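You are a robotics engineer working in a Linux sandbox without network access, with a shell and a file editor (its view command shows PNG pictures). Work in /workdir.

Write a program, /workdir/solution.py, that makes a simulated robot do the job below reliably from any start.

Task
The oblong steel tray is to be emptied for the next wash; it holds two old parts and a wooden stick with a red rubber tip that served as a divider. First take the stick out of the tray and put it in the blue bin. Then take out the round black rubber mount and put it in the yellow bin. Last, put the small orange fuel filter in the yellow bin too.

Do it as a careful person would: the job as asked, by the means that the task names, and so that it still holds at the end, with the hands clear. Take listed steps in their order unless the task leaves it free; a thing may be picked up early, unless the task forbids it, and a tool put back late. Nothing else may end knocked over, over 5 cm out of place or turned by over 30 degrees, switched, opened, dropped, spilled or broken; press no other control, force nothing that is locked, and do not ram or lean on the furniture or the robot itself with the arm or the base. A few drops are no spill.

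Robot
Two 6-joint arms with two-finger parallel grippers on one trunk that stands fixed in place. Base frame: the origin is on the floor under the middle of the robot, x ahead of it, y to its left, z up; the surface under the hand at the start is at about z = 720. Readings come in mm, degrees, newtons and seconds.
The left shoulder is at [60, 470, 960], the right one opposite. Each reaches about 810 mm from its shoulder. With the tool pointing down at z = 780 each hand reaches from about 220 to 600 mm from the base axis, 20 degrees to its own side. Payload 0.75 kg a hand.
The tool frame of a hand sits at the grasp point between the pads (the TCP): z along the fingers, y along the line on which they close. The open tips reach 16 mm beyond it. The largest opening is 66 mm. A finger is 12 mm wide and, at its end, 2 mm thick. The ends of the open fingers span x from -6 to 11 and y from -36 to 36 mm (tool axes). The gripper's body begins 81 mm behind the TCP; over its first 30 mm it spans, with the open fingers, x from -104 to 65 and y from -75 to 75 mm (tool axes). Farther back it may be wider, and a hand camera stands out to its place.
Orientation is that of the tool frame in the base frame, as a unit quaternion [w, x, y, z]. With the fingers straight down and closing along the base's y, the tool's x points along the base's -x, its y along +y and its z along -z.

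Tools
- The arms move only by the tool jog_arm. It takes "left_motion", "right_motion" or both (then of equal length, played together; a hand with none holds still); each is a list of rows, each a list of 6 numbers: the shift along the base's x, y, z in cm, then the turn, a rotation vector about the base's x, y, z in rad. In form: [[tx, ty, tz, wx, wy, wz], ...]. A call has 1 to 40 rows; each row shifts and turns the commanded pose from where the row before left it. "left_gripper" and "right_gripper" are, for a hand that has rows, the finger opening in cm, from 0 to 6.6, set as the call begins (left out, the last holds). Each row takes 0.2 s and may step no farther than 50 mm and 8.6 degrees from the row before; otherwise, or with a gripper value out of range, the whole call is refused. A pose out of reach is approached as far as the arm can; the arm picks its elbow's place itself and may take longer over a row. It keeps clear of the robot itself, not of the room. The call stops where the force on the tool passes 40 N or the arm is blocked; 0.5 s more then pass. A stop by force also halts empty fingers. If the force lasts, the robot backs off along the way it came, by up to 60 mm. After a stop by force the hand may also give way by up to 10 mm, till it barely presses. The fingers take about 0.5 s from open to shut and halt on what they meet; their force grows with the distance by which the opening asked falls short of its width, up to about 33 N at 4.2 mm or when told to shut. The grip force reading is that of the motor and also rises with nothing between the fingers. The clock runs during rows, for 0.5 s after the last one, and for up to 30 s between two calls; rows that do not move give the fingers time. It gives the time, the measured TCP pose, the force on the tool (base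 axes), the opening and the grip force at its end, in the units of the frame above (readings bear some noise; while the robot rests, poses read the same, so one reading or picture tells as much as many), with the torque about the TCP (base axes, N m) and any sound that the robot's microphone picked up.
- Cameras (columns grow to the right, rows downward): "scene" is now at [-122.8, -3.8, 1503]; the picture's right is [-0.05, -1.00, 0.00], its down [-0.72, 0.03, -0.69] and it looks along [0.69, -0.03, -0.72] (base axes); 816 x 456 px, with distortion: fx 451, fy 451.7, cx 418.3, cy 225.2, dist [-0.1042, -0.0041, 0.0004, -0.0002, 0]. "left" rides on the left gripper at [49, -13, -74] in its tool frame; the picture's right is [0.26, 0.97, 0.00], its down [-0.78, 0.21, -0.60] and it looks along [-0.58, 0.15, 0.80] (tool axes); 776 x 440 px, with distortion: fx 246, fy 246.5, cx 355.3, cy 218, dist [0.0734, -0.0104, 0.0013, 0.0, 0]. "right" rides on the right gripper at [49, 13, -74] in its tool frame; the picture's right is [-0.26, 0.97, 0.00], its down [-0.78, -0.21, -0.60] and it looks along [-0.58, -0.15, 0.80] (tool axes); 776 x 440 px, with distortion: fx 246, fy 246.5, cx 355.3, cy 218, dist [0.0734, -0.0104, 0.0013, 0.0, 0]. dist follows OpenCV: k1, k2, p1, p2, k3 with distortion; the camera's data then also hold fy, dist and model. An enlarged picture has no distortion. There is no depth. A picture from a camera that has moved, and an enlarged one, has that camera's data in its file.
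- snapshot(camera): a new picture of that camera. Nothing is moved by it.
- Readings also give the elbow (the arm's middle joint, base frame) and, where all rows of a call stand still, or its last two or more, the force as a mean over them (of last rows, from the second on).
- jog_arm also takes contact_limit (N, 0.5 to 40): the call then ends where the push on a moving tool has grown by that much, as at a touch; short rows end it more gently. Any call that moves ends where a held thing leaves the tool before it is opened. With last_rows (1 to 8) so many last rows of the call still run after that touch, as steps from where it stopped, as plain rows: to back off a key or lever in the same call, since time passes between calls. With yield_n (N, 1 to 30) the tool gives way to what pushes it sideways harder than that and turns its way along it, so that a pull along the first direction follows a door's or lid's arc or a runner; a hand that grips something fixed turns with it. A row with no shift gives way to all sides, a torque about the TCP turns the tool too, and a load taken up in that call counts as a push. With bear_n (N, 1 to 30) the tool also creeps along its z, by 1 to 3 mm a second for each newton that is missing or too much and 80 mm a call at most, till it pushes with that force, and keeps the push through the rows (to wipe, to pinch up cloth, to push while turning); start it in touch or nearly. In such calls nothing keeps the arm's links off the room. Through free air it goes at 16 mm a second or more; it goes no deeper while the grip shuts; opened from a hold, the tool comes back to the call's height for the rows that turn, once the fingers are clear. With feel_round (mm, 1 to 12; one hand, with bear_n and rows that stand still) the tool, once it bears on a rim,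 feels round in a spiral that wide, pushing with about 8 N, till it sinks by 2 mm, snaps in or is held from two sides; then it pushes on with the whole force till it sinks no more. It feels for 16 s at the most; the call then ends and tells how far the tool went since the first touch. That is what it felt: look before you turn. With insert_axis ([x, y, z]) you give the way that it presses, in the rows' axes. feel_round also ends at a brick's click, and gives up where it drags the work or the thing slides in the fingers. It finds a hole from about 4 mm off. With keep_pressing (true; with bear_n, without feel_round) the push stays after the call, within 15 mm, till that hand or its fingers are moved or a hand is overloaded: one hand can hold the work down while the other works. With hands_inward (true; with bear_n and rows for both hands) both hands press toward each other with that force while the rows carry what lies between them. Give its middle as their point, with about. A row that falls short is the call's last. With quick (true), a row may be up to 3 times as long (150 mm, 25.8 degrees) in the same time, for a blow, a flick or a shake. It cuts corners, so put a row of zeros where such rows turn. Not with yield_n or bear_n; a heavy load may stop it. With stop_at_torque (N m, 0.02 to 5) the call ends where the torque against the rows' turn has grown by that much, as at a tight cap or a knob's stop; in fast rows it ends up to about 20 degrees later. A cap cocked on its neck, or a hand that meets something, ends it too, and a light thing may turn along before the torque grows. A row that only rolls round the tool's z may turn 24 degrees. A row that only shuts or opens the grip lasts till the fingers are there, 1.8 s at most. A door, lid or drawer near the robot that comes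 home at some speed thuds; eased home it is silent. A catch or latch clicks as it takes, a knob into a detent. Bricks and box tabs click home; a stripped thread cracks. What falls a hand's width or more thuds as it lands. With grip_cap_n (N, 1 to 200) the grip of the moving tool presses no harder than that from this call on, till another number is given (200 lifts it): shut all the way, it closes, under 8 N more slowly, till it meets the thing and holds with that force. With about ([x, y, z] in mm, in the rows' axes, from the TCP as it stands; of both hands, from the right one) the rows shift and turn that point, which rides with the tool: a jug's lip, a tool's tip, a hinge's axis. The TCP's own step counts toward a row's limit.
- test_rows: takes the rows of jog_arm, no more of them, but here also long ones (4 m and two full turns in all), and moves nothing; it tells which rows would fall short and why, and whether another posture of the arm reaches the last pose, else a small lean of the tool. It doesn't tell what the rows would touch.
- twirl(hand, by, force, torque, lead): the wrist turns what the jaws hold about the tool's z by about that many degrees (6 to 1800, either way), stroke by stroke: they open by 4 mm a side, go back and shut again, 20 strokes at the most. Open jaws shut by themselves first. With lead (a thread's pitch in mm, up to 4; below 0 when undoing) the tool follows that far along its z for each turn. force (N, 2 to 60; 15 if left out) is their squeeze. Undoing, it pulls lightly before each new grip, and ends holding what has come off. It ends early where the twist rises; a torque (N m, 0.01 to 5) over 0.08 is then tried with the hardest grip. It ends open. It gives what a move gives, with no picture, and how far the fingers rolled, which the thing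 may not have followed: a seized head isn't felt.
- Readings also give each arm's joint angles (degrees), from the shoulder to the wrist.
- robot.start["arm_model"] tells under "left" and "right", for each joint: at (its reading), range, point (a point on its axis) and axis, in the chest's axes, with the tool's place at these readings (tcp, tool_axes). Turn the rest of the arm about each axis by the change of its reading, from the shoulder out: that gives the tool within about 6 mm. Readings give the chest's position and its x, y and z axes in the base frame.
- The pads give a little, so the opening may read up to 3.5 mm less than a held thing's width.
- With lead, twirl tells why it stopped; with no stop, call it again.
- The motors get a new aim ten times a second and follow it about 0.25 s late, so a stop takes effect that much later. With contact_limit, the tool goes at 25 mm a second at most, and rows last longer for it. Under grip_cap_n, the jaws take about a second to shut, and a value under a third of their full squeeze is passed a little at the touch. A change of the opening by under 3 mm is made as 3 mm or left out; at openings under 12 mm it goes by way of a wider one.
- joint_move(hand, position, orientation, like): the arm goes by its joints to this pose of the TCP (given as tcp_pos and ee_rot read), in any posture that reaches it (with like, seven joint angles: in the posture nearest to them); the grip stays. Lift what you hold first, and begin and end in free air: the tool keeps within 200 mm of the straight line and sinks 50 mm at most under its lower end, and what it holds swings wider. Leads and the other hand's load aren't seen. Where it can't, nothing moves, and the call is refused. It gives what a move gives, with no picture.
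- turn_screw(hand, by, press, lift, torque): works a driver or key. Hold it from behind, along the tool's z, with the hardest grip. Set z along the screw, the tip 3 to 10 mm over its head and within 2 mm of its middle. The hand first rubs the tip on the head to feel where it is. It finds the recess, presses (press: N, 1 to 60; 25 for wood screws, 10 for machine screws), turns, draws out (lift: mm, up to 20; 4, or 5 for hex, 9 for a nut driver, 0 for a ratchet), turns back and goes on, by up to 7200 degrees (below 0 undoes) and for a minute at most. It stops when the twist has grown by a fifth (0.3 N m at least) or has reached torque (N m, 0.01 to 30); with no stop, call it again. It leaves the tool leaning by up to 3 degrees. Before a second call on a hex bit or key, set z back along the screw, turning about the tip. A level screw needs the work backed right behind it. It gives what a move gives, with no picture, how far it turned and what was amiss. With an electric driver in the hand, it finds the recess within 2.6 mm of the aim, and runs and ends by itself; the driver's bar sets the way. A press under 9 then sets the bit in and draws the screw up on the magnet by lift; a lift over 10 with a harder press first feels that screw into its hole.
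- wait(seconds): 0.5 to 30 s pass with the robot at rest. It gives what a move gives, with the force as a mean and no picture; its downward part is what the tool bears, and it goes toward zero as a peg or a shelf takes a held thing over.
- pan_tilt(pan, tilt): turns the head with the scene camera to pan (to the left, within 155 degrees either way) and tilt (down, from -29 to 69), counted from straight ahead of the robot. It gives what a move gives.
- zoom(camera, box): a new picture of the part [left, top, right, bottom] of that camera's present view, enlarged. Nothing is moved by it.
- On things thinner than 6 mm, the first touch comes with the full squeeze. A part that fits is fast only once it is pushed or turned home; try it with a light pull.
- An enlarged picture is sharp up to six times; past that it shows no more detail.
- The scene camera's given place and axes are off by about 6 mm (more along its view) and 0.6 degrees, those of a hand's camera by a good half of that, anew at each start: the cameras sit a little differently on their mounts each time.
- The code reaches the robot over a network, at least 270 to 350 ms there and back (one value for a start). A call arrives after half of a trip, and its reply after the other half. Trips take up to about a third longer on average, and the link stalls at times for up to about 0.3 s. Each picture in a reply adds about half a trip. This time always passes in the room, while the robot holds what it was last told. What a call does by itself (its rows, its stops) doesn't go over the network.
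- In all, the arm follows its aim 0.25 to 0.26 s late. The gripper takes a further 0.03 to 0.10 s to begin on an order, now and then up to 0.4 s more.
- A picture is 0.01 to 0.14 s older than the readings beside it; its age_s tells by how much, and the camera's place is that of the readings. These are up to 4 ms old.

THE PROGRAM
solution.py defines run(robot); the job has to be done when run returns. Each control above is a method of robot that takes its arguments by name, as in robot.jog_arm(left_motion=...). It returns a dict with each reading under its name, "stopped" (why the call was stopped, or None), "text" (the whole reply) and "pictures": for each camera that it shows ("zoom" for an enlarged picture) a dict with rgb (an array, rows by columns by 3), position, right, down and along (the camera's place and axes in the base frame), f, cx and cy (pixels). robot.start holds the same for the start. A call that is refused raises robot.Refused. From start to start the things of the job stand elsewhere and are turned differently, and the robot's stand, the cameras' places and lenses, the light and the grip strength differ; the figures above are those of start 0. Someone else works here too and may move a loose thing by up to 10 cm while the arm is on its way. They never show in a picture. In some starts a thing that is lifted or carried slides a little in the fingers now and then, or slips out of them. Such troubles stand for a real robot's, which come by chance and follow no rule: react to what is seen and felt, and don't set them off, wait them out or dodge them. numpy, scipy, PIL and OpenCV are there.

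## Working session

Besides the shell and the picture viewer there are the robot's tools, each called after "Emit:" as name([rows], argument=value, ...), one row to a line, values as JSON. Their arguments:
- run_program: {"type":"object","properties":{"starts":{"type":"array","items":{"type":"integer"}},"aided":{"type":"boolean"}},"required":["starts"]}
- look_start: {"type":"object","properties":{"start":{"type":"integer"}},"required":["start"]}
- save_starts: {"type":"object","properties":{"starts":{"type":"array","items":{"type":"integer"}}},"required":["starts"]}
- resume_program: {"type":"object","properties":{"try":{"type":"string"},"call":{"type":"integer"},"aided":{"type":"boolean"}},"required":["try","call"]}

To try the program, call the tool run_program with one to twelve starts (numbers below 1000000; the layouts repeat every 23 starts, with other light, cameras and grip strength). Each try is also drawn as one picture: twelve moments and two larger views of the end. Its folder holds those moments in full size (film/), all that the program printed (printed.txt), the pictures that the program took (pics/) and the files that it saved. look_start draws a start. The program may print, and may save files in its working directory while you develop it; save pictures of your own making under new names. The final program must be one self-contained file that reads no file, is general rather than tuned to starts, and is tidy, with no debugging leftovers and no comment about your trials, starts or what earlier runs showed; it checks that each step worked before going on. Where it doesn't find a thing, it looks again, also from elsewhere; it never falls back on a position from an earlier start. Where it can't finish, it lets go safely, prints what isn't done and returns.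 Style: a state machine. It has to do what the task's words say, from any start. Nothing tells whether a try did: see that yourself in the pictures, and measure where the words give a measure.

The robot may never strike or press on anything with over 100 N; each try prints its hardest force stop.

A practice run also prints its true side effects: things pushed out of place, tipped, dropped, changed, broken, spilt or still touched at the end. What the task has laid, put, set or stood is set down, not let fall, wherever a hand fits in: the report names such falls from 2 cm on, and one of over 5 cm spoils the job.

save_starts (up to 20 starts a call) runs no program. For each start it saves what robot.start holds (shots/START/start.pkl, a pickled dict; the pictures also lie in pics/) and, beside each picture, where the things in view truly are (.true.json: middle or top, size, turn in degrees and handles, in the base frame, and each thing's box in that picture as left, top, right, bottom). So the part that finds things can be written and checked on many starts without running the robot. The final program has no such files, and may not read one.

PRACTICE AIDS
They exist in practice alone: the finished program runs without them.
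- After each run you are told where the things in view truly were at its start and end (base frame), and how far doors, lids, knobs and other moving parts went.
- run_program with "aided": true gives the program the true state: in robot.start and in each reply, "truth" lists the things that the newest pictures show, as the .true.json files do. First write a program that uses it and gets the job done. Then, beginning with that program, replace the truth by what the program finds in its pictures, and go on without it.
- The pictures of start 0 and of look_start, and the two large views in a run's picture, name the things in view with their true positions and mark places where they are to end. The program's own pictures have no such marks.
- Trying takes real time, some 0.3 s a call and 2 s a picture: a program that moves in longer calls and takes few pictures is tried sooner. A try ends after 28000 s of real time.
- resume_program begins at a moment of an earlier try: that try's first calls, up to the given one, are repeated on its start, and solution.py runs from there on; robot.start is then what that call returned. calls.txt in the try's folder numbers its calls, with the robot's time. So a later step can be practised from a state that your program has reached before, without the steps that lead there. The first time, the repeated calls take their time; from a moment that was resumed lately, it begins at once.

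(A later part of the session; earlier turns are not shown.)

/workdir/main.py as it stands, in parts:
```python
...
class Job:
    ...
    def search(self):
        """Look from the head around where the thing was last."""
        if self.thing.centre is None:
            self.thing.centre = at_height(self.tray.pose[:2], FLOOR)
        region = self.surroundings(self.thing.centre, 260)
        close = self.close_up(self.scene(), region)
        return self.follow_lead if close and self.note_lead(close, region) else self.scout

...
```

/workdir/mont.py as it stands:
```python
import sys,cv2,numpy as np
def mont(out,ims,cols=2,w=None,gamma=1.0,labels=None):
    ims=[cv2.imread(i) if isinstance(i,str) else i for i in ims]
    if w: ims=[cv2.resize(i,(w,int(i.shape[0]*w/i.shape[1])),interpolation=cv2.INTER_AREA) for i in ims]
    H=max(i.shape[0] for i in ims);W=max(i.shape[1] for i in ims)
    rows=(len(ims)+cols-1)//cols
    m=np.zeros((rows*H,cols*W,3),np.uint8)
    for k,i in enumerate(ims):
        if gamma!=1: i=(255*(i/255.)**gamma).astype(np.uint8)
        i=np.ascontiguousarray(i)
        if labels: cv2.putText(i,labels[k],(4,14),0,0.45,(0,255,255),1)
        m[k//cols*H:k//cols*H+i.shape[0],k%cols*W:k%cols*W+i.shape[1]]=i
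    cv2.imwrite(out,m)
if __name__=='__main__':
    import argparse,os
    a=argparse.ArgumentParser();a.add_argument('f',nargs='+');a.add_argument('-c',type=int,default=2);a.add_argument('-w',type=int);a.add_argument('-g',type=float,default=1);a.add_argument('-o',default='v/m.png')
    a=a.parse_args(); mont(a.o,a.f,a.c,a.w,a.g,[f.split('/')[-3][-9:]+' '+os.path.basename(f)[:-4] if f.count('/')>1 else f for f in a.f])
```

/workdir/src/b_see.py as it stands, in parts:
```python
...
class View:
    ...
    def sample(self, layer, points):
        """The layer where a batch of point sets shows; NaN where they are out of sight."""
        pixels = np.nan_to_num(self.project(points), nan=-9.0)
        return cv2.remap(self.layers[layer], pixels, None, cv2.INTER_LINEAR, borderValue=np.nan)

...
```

View /workdir/v/m.png

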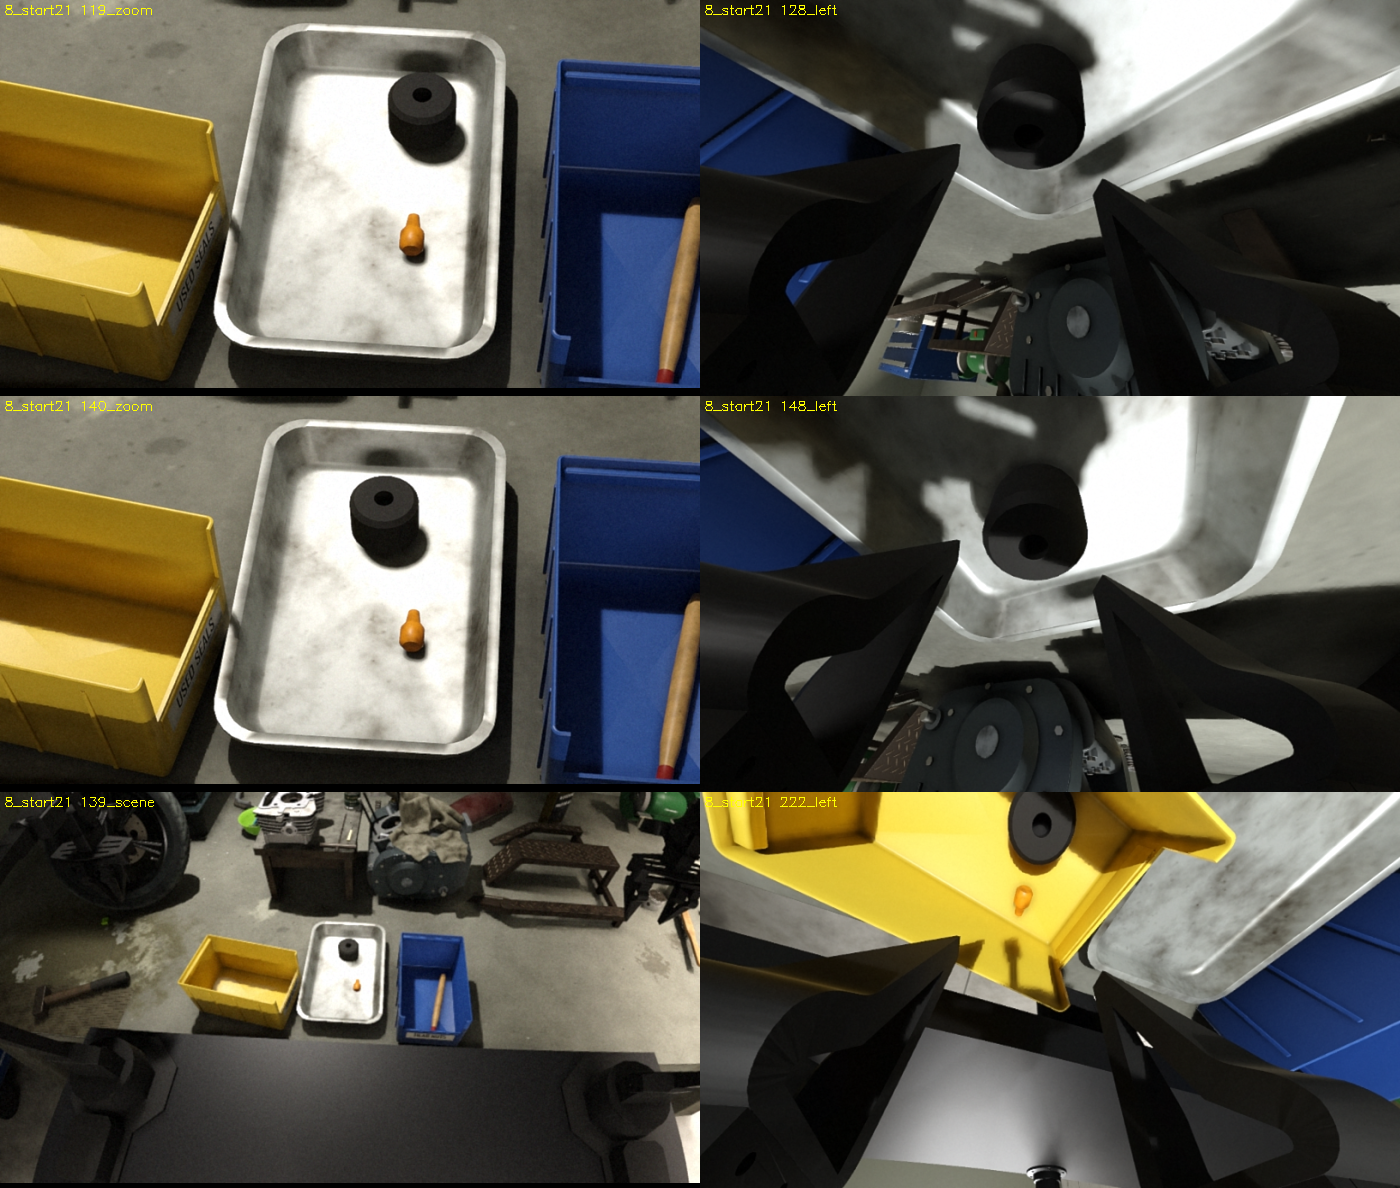

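```bash
cd /workdir && python - <<'E'
import random,os,re
used={int(re.search(r'start(\d+)',d).group(1)) for d in os.listdir('runs') if 'start' in d}
random.seed(5)
for b in range(3):
    out=[]
    for L in list(range(15,23))+random.sample(range(15),4):
        s=random.randrange(100,43000)*23+L
        assert s not in used
        out.append(s)
    print(out,[s%23 for s in out])
E
```

```text
[985128, 801244, 46017, 704163, 377702, 980533, 80475, 238739, 172946, 562699, 709331, 373962] [15, 16, 17, 18, 19, 20, 21, 22, 9, 4, 11, 5]
[378135, 22073, 328986, 617522, 423587, 276756, 589327, 242879, 110728, 211470, 933709, 933004] [15, 16, 17, 18, 19, 20, 21, 22, 6, 8, 1, 9]
[10319, 318014, 327100, 252305, 253249, 438377, 475086, 302104, 815081, 945463, 310973, 276115] [15, 16, 17, 18, 19, 20, 21, 22, 7, 2, 13, 0]
```

Emit:
run_program(starts=[985128,801244,46017,704163,377702,980533,80475,238739,172946,562699,709331,373962])

```text
start 985128: the program ran to its end; ended at 362 s after 173 calls; force stops 0; side effects: none; picture: runs/019_start985128/film.png
truly, at the start (base frame, mm): lapping stick middle [467.0, 134.0, 733.0], turned -90.0 degrees; parts bin middle [417.0, -137.0, 782.0], turned -126.0 degrees; rubber engine mount middle [471.0, 71.0, 744.0], turned -90.0 degrees; parts bin middle [329.0, 391.0, 782.0], turned 56.0 degrees; orange fuel filter middle [387.0, 79.0, 733.0], turned -90.0 degrees; steel wash tray middle [420.0, 110.0, 741.0], turned -90.0 degrees; small rag middle [748.0, -154.0, 898.0], its own corners [[687.0, -123.0, 891.0], [709.0, -197.0, 877.0], [809.0, -184.0, 909.0], [790.0, -105.0, 901.0]], 79% lying open; narrow oily rag middle [767.0, -54.0, 901.0], its own corners [[691.0, -65.0, 887.0], [762.0, -131.0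, 896.0], [837.0, -47.0, 921.0], [763.0, 19.0, 916.0]], 76% lying open
truly, at the end (base frame, mm): lapping stick middle [422.0, -133.0, 733.0], turned -107.0 degrees; parts bin middle [417.0, -137.0, 783.0], turned -126.0 degrees; rubber engine mount middle [343.0, 409.0, 744.0], turned 7.0 degrees; parts bin middle [330.0, 391.0, 782.0], turned 56.0 degrees; orange fuel filter middle [359.0, 333.0, 733.0], turned 165.0 degrees
The stick is in the blue bin.
The rubber mount is in the yellow bin.
The fuel filter is in the yellow bin.
Done: the stick is in the blue bin, the mount and the filter are in the yellow bin.

start 801244: the program ran to its end; ended at 415 s after 187 calls; force stops 0; side effects: none; picture: runs/019_start801244/film.png
truly, at the start (base frame, mm): lapping stick middle [467.0, 134.0, 733.0], turned -90.0 degrees; parts bin middle [483.0, -136.0, 782.0], turned 15.0 degrees; rubber engine mount middle [471.0, 71.0, 744.0], turned -90.0 degrees; parts bin middle [514.0, 370.0, 782.0], turned 143.0 degrees; orange fuel filter middle [387.0, 79.0, 733.0], turned -90.0 degrees; steel wash tray middle [420.0, 110.0, 741.0], turned -90.0 degrees; T-handle scraper middle [782.0, 149.0, 914.0], turned 177.0 degrees; cylinder head middle [800.0, 283.0, 960.0], turned -90.0 degrees; cream-handled pick middle [785.0, 123.0, 913.0], turned -6.0 degrees; split pin middle [677.0, 205.0, 721.0], turned -152.0 degrees; small rag middle [748.0, -153.0, 898.0], its own corners [[687.0, -123.0, 891.0], [709.0, -197.0, 877.0], [809.0, -184.0, 909.0], [790.0, -105.0, 901.0]], 79% lying open; narrow oily rag middle [767.0, -54.0, 901.0], its own corners [[691.0, -65.0, 887.0], [762.0, -131.0, 896.0], [837.0, -47.0, 921.0], [763.0, 19.0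, 916.0]], 76% lying open
truly, at the end (base frame, mm): lapping stick middle [503.0, -143.0, 733.0], turned -179.0 degrees; parts bin middle [483.0, -136.0, 783.0], turned 15.0 degrees; rubber engine mount middle [533.0, 361.0, 744.0], turned -54.0 degrees; parts bin middle [514.0, 370.0, 782.0], turned 143.0 degrees; orange fuel filter middle [519.0, 427.0, 733.0], turned 36.0 degrees
truly, parts that move: scooter wheel turns from 0 (shut) to 360 (open) degrees: 0 at the start, 0 to 0 on the way, 0 at the end
The stick is in the blue bin.
align: the hand does not see the rubber mount
The rubber mount is in the yellow bin.
The fuel filter is in the yellow bin.
Done: the stick is in the blue bin, the mount and the filter are in the yellow bin.

start 46017: the program ran to its end; ended at 359 s after 169 calls; force stops 0; side effects: none; picture: runs/019_start46017/film.png
truly, at the start (base frame, mm): lapping stick middle [467.0, 84.0, 733.0], turned -90.0 degrees; parts bin middle [400.0, -274.0, 782.0], turned 18.0 degrees; rubber engine mount middle [471.0, 21.0, 744.0], turned -90.0 degrees; parts bin middle [470.0, 336.0, 782.0], turned 108.0 degrees; orange fuel filter middle [387.0, 29.0, 733.0], turned -90.0 degrees; steel wash tray middle [420.0, 60.0, 741.0], turned -90.0 degrees; small rag middle [748.0, -203.0, 898.0], its own corners [[687.0, -173.0, 891.0], [709.0, -247.0, 877.0], [809.0, -234.0, 909.0], [790.0, -155.0, 901.0]], 79% lying open
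truly, at the end (base frame, mm): lapping stick middle [412.0, -275.0, 733.0], turned 4.0 degrees; parts bin middle [400.0, -274.0, 783.0], turned 18.0 degrees; rubber engine mount middle [478.0, 306.0, 744.0], turned -79.0 degrees; parts bin middle [470.0, 336.0, 782.0], turned 108.0 degrees; orange fuel filter middle [517.0, 383.0, 733.0], turned 12.0 degrees
truly, parts that move: scooter wheel turns from 0 (shut) to 360 (open) degrees: 0 at the start, 0 to 0 on the way, 0 at the end
The stick is in the blue bin.
The rubber mount is in the yellow bin.
The fuel filter is in the yellow bin.
Done: the stick is in the blue bin, the mount and the filter are in the yellow bin.

start 704163: the program ran to its end; ended at 360 s after 166 calls; force stops 0; side effects: none; picture: runs/019_start704163/film.png
truly, at the start (base frame, mm): lapping stick middle [417.0, 134.0, 733.0], turned -90.0 degrees; parts bin middle [405.0, -139.0, 782.0], turned -18.0 degrees; rubber engine mount middle [421.0, 71.0, 744.0], turned -90.0 degrees; parts bin middle [320.0, 449.0, 782.0], turned -92.0 degrees; orange fuel filter middle [337.0, 79.0, 733.0], turned -90.0 degrees; steel wash tray middle [370.0, 110.0, 741.0], turned -90.0 degrees; T-handle scraper middle [732.0, 149.0, 914.0], turned 177.0 degrees; cylinder head middle [750.0, 283.0, 960.0], turned -90.0 degrees; cream-handled pick middle [735.0, 123.0, 913.0], turned -6.0 degrees; narrow oily rag middle [717.0, -54.0, 901.0], its own corners [[641.0, -65.0, 887.0], [712.0, -131.0, 896.0], [787.0, -47.0, 921.0], [713.0, 19.0, 916.0]], 76% lying open
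truly, at the end (base frame, mm): lapping stick middle [415.0, -150.0, 733.0], turned -37.0 degrees; parts bin middle [405.0, -139.0, 783.0], turned -18.0 degrees; rubber engine mount middle [323.0, 423.0, 744.0], turned -97.0 degrees; parts bin middle [320.0, 449.0, 782.0], turned -92.0 degrees; orange fuel filter middle [295.0, 477.0, 734.0], turned 14.0 degrees
The stick is in the blue bin.
The rubber mount is in the yellow bin.
The fuel filter is in the yellow bin.
Done: the stick is in the blue bin, the mount and the filter are in the yellow bin.

start 377702: the program ran to its end; ended at 366 s after 179 calls; force stops 0; side effects: none; picture: runs/019_start377702/film.png
truly, at the start (base frame, mm): lapping stick middle [517.0, 84.0, 733.0], turned -90.0 degrees; parts bin middle [377.0, -191.0, 782.0], turned -120.0 degrees; rubber engine mount middle [521.0, 21.0, 744.0], turned -90.0 degrees; parts bin middle [390.0, 324.0, 782.0], turned -104.0 degrees; orange fuel filter middle [437.0, 29.0, 733.0], turned -90.0 degrees; steel wash tray middle [470.0, 60.0, 741.0], turned -90.0 degrees
truly, at the end (base frame, mm): lapping stick middle [453.0, -259.0, 733.0], turned 85.0 degrees; parts bin middle [451.0, -242.0, 783.0], turned -119.0 degrees; rubber engine mount middle [389.0, 286.0, 744.0], turned -123.0 degrees; parts bin middle [390.0, 323.0, 782.0], turned -104.0 degrees; orange fuel filter middle [345.0, 370.0, 734.0], turned -18.0 degrees
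lower: the blue bin has been moved
The stick is in the blue bin.
The rubber mount is in the yellow bin.
The fuel filter is in the yellow bin.
Done: the stick is in the blue bin, the mount and the filter are in the yellow bin.

start 980533: the program ran to its end; ended at 369 s after 170 calls; force stops 0; side effects: none; picture: runs/019_start980533/film.png
truly, at the start (base frame, mm): lapping stick middle [517.0, 134.0, 733.0], turned -90.0 degrees; parts bin middle [356.0, -149.0, 782.0], turned 77.0 degrees; rubber engine mount middle [521.0, 71.0, 744.0], turned -90.0 degrees; parts bin middle [382.0, 392.0, 782.0], turned 117.0 degrees; orange fuel filter middle [437.0, 79.0, 733.0], turned -90.0 degrees; steel wash tray middle [470.0, 110.0, 741.0], turned -90.0 degrees
truly, at the end (base frame, mm): lapping stick middle [359.0, -134.0, 733.0], turned 58.0 degrees; parts bin middle [356.0, -149.0, 783.0], turned 77.0 degrees; rubber engine mount middle [401.0, 373.0, 744.0], turned -79.0 degrees; parts bin middle [383.0, 391.0, 782.0], turned 117.0 degrees; orange fuel filter middle [417.0, 447.0, 734.0], turned 16.0 degrees
The stick is in the blue bin.
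The rubber mount is in the yellow bin.
The fuel filter is in the yellow bin.
Done: the stick is in the blue bin, the mount and the filter are in the yellow bin.

start 80475: the program ran to its end; ended at 428 s after 206 calls; force stops 0; side effects: none; picture: runs/019_start80475/film.png
truly, at the start (base frame, mm): lapping stick middle [467.0, 84.0, 733.0], turned -90.0 degrees; parts bin middle [350.0, -139.0, 782.0], turned -92.0 degrees; rubber engine mount middle [471.0, 21.0, 744.0], turned -90.0 degrees; parts bin middle [346.0, 303.0, 782.0], turned -11.0 degrees; orange fuel filter middle [387.0, 29.0, 733.0], turned -90.0 degrees; steel wash tray middle [420.0, 60.0, 741.0], turned -90.0 degrees; small rag middle [748.0, -203.0, 898.0], its own corners [[687.0, -173.0, 891.0], [709.0, -247.0, 877.0], [809.0, -234.0, 909.0], [790.0, -155.0, 901.0]], 79% lying open; T-handle scraper middle [782.0, 99.0, 914.0], turned 177.0 degrees; narrow oily rag middle [767.0, -104.0, 901.0], its own corners [[691.0, -115.0, 887.0], [762.0, -181.0, 896.0], [837.0, -97.0, 921.0], [763.0, -31.0, 916.0]], 76% lying open
truly, at the end (base frame, mm): lapping stick middle [349.0, -128.0, 733.0], turned -69.0 degrees; parts bin middle [350.0, -139.0, 783.0], turned -91.0 degrees; rubber engine mount middle [357.0, 296.0, 744.0], turned 178.0 degrees; parts bin middle [346.0, 303.0, 782.0], turned -11.0 degrees; orange fuel filter middle [294.0, 246.0, 734.0], turned 97.0 degrees
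lower: the stick does not get down into the blue bin
The stick is in the blue bin.
align: the hand does not see the rubber mount
The rubber mount is in the yellow bin.
The fuel filter is in the yellow bin.
Done: the stick is in the blue bin, the mount and the filter are in the yellow bin.

start 238739: the program ran to its end; ended at 277 s after 130 calls; force stops 0; side effects: none; picture: runs/019_start238739/film.png
truly, at the start (base frame, mm): lapping stick middle [417.0, 84.0, 733.0], turned -90.0 degrees; parts bin middle [418.0, -227.0, 782.0], turned 141.0 degrees; rubber engine mount middle [421.0, 21.0, 744.0], turned -90.0 degrees; parts bin middle [319.0, 371.0, 782.0], turned -1.0 degrees; orange fuel filter middle [337.0, 29.0, 733.0], turned -90.0 degrees; steel wash tray middle [370.0, 60.0, 741.0], turned -90.0 degrees; T-handle scraper middle [732.0, 99.0, 914.0], turned 177.0 degrees; cream-handled pick middle [735.0, 73.0, 913.0], turned -6.0 degrees; cylinder head middle [750.0, 233.0, 960.0], turned -90.0 degrees; split pin middle [627.0, 155.0, 721.0], turned -152.0 degrees
truly, at the end (base frame, mm): lapping stick middle [418.0, -231.0, 733.0], turned 156.0 degrees; parts bin middle [418.0, -227.0, 783.0], turned 141.0 degrees; rubber engine mount middle [343.0, 374.0, 744.0], turned -55.0 degrees; parts bin middle [319.0, 371.0, 782.0], turned -1.0 degrees; orange fuel filter middle [345.0, 312.0, 733.0], turned -95.0 degrees
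The stick is in the blue bin.
The rubber mount is in the yellow bin.
The fuel filter is in the yellow bin.
Done: the stick is in the blue bin, the mount and the filter are in the yellow bin.

start 172946: the program ran to its end; ended at 381 s after 178 calls; force stops 0; side effects: none; picture: runs/019_start172946/film.png
truly, at the start (base frame, mm): lapping stick middle [517.0, 134.0, 733.0], turned -90.0 degrees; parts bin middle [476.0, -246.0, 782.0], turned 2.0 degrees; rubber engine mount middle [521.0, 71.0, 744.0], turned -90.0 degrees; parts bin middle [443.0, 330.0, 782.0], turned 85.0 degrees; orange fuel filter middle [437.0, 79.0, 733.0], turned -90.0 degrees; steel wash tray middle [470.0, 110.0, 741.0], turned -90.0 degrees
truly, at the end (base frame, mm): lapping stick middle [513.0, -257.0, 733.0], turned 174.0 degrees; parts bin middle [476.0, -246.0, 783.0], turned 2.0 degrees; rubber engine mount middle [445.0, 295.0, 744.0], turned -107.0 degrees; parts bin middle [443.0, 330.0, 782.0], turned 85.0 degrees; orange fuel filter middle [488.0, 353.0, 734.0], turned -11.0 degrees
The stick is in the blue bin.
The rubber mount is in the yellow bin.
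The fuel filter is in the yellow bin.
Done: the stick is in the blue bin, the mount and the filter are in the yellow bin.

start 562699: the program ran to its end; ended at 373 s after 175 calls; force stops 0; side effects: none; picture: runs/019_start562699/film.png
truly, at the start (base frame, mm): lapping stick middle [467.0, 84.0, 733.0], turned -90.0 degrees; parts bin middle [386.0, -285.0, 782.0], turned -147.0 degrees; rubber engine mount middle [471.0, 21.0, 744.0], turned -90.0 degrees; parts bin middle [338.0, 312.0, 782.0], turned 173.0 degrees; orange fuel filter middle [387.0, 29.0, 733.0], turned -90.0 degrees; steel wash tray middle [420.0, 60.0, 741.0], turned -90.0 degrees; T-handle scraper middle [782.0, 99.0, 914.0], turned 177.0 degrees; cylinder head middle [800.0, 233.0, 960.0], turned -90.0 degrees; cream-handled pick middle [785.0, 73.0, 913.0], turned -6.0 degrees; split pin middle [677.0, 155.0, 721.0], turned -152.0 degrees
truly, at the end (base frame, mm): lapping stick middle [395.0, -277.0, 733.0], turned -121.0 degrees; parts bin middle [386.0, -285.0, 783.0], turned -147.0 degrees; rubber engine mount middle [364.0, 333.0, 744.0], turned -42.0 degrees; parts bin middle [339.0, 311.0, 782.0], turned 173.0 degrees; orange fuel filter middle [310.0, 302.0, 733.0], turned 99.0 degrees
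The stick is in the blue bin.
The rubber mount is in the yellow bin.
The fuel filter is in the yellow bin.
Done: the stick is in the blue bin, the mount and the filter are in the yellow bin.

start 709331: the program ran to its end; ended at 357 s after 170 calls; force stops 0; side effects: none; picture: runs/019_start709331/film.png
truly, at the start (base frame, mm): lapping stick middle [467.0, 84.0, 733.0], turned -90.0 degrees; parts bin middle [474.0, -204.0, 782.0], turned -69.0 degrees; rubber engine mount middle [471.0, 21.0, 744.0], turned -90.0 degrees; parts bin middle [367.0, 312.0, 782.0], turned -103.0 degrees; orange fuel filter middle [387.0, 29.0, 733.0], turned -90.0 degrees; steel wash tray middle [420.0, 60.0, 741.0], turned -90.0 degrees; T-handle scraper middle [782.0, 99.0, 914.0], turned 177.0 degrees; cylinder head middle [800.0, 233.0, 960.0], turned -90.0 degrees
truly, at the end (base frame, mm): lapping stick middle [474.0, -211.0, 733.0], turned -84.0 degrees; parts bin middle [474.0, -204.0, 783.0], turned -69.0 degrees; rubber engine mount middle [343.0, 292.0, 744.0], turned -115.0 degrees; parts bin middle [368.0, 311.0, 782.0], turned -103.0 degrees; orange fuel filter middle [318.0, 355.0, 734.0], turned 0.0 degrees
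The stick is in the blue bin.
The rubber mount is in the yellow bin.
The fuel filter is in the yellow bin.
Done: the stick is in the blue bin, the mount and the filter are in the yellow bin.

start 373962: the program ran to its end; ended at 369 s after 174 calls; force stops 0; side effects: none; picture: runs/019_start373962/film.png
truly, at the start (base frame, mm): lapping stick middle [517.0, 84.0, 733.0], turned -90.0 degrees; parts bin middle [416.0, -207.0, 782.0], turned 178.0 degrees; rubber engine mount middle [521.0, 21.0, 744.0], turned -90.0 degrees; parts bin middle [530.0, 280.0, 782.0], turned 81.0 degrees; orange fuel filter middle [437.0, 29.0, 733.0], turned -90.0 degrees; steel wash tray middle [470.0, 60.0, 741.0], turned -90.0 degrees
truly, at the end (base frame, mm): lapping stick middle [393.0, -218.0, 733.0], turned 21.0 degrees; parts bin middle [416.0, -207.0, 783.0], turned 178.0 degrees; rubber engine mount middle [532.0, 257.0, 744.0], turned -126.0 degrees; parts bin middle [530.0, 280.0, 782.0], turned 81.0 degrees; orange fuel filter middle [589.0, 300.0, 734.0], turned -24.0 degrees
The stick is in the blue bin.
The rubber mount is in the yellow bin.
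The fuel filter is in the yellow bin.
Done: the stick is in the blue bin, the mount and the filter are in the yellow bin.
```

```bash
cd /workdir && cat > chk019.py <<'E'
import numpy as np
R={985128:((417,-137,-126),(422,-133,733,-107),(330,391,56),(343,409),(359,333)),
801244:((483,-136,15),(503,-143,733,-179),(514,370,143),(533,361),(519,427)),
46017:((400,-274,18),(412,-275,733,4),(470,336,108),(478,306),(517,383)),
704163:((405,-139,-18),(415,-150,733,-37),(320,449,-92),(323,423),(295,477)),
377702:((451,-242,-119),(453,-259,733,85),(390,323,-104),(389,286),(345,370)),
980533:((356,-149,77),(359,-134,733,58),(383,391,117),(401,373),(417,447)),
80475:((350,-139,-91),(349,-128,733,-69),(346,303,-11),(357,296),(294,246)),
238739:((418,-227,141),(418,-231,733,156),(319,371,-1),(343,374),(345,312)),
172946:((476,-246,2),(513,-257,733,174),(443,330,85),(445,295),(488,353)),
562699:((386,-285,-147),(395,-277,733,-121),(339,311,173),(364,333),(310,302)),
709331:((474,-204,-69),(474,-211,733,-84),(368,311,-103),(343,292),(318,355)),
373962:((416,-207,178),(393,-218,733,21),(530,280,81),(532,257),(589,300))}
def loc(b,p):
    a=np.radians(b[2]); d=np.subtract(p[:2],b[:2]); return np.array([d[0]*np.cos(a)+d[1]*np.sin(a),-d[0]*np.sin(a)+d[1]*np.cos(a)]).round()
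for k,(b,s,y,m,f) in R.items():
    L=[loc(b,s),loc(y,m),loc(y,f)]
    print(k,L,all((abs(l)<[71,113]).all() for l in L))
E
python chk019.py; ls runs/019_start80475/pics | grep png | tr '\n' ' '; echo;  ls runs/019_start377702/pics | grep png | tr '\n' ' '
```

```text
985128 [array([-6.,  2.]), array([22., -1.]), array([-32., -56.])] True
801244 [array([ 18., -12.]), array([-21.,  -4.]), array([ 30., -49.])] True
46017 [array([11., -5.]), array([-31.,   2.]), array([ 30., -59.])] True
704163 [array([13., -7.]), array([26.,  4.]), array([-27., -26.])] True
377702 [array([14., 10.]), array([36.,  8.]), array([-35., -55.])] True
980533 [array([15.,  0.]), array([-24.,  -8.]), array([ 34., -56.])] True
80475 [array([-11.,  -1.]), array([12., -5.]), array([-40., -66.])] True
238739 [array([-3.,  3.]), array([24.,  3.]), array([ 27., -59.])] True
172946 [array([ 37., -12.]), array([-35.,  -5.]), array([ 27., -43.])] True
562699 [array([-12.,  -2.]), array([-22., -25.]), array([28., 12.])] True
709331 [array([ 7., -3.]), array([ 24., -20.]), array([-32., -59.])] True
373962 [array([23., 12.]), array([-22.,  -6.]), array([ 29., -55.])] True
000_left.png 000_right.png 000_scene.png 005_scene.png 006_scene.png 007_zoom.png 012_left.png 015_left.png 017_left.png 029_left.png 032_left.png 058_scene.png 059_zoom.png 064_right.png 067_right.png 069_right.png 084_scene.png 085_right.png 087_scene.png 088_right.png 090_scene.png 091_right.png 106_scene.png 107_right.png 109_scene.png 110_right.png 112_scene.png 113_right.png 134_right.png 137_scene.png 138_zoom.png 142_left.png 144_left.png 150_scene.png 151_zoom.png 153_left.png 156_left.png 158_left.png 160_left.png 169_scene.png 170_left.png 172_scene.png 173_left.png 175_scene.png 176_left.png 191_left.png 193_scene.png 194_zoom.png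 198_left.png 200_left.png 204_left.png 217_scene.png 218_left.png 220_scene.png 221_left.png 223_scene.png 224_left.png 236_left.png 
000_left.png 000_right.png 000_scene.png 005_scene.png 006_scene.png 007_zoom.png 012_left.png 015_left.png 017_left.png 029_left.png 032_left.png 059_scene.png 060_zoom.png 065_right.png 068_right.png 070_right.png 086_scene.png 089_scene.png 090_right.png 092_scene.png 093_right.png 095_scene.png 096_right.png 118_right.png 120_scene.png 121_zoom.png 126_left.png 128_left.png 130_left.png 140_scene.png 141_left.png 143_scene.png 144_left.png 146_scene.png 147_left.png 161_left.png 164_scene.png 165_zoom.png 169_left.png 172_left.png 174_left.png 186_scene.png 187_left.png 189_scene.png 190_left.png 192_scene.png 193_left.png 207_left.png 
```

View /workdir/runs/019_start80475/film.png

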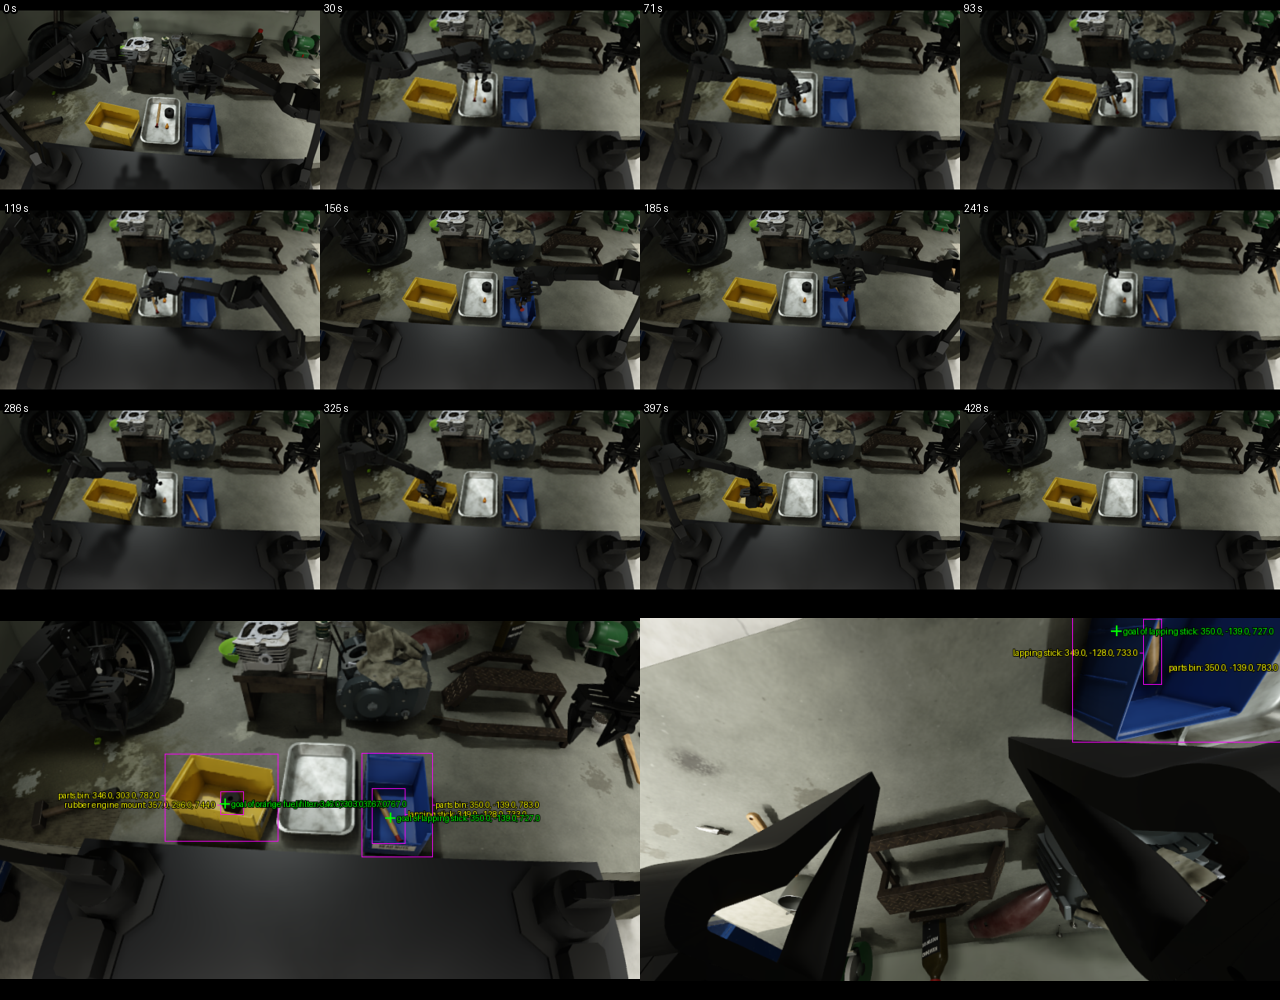

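```bash
cd /workdir && p=runs/019_start80475/pics; q=runs/019_start377702/pics; python mont.py $p/090_scene.png $p/091_right.png $p/112_scene.png $p/113_right.png $q/059_scene.png $q/086_scene.png -c 2 -w 700 -g 0.75
```

```text
(no output)
```

View /workdir/v/m.png

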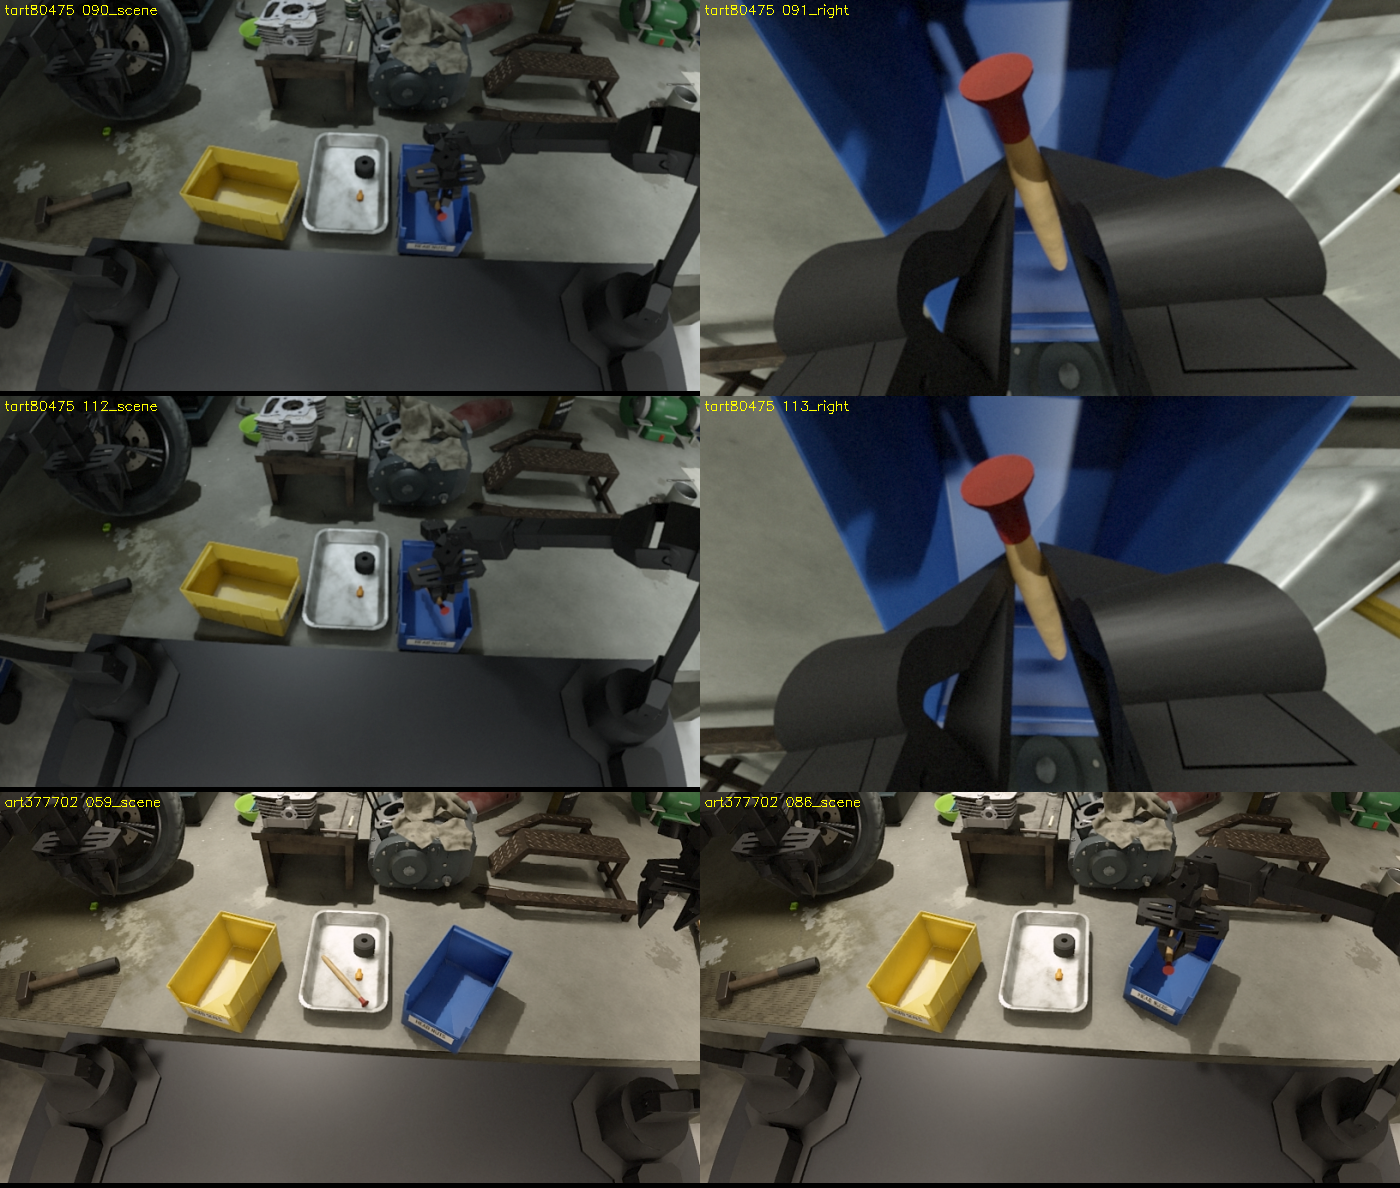

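```bash
cd /workdir && f=""; for d in 018_start110731 019_start801244 019_start80475; do z=($(ls runs/$d/pics/*zoom.png)); echo $d ${z[@]##*/}; f="$f ${z[2]} ${z[3]}"; done; python mont.py $f -c 2 -w 450
```

```text
018_start110731 007_zoom.png 056_zoom.png 115_zoom.png 131_zoom.png 171_zoom.png
019_start801244 007_zoom.png 059_zoom.png 116_zoom.png 132_zoom.png 173_zoom.png
019_start80475 007_zoom.png 059_zoom.png 138_zoom.png 151_zoom.png 194_zoom.png
```

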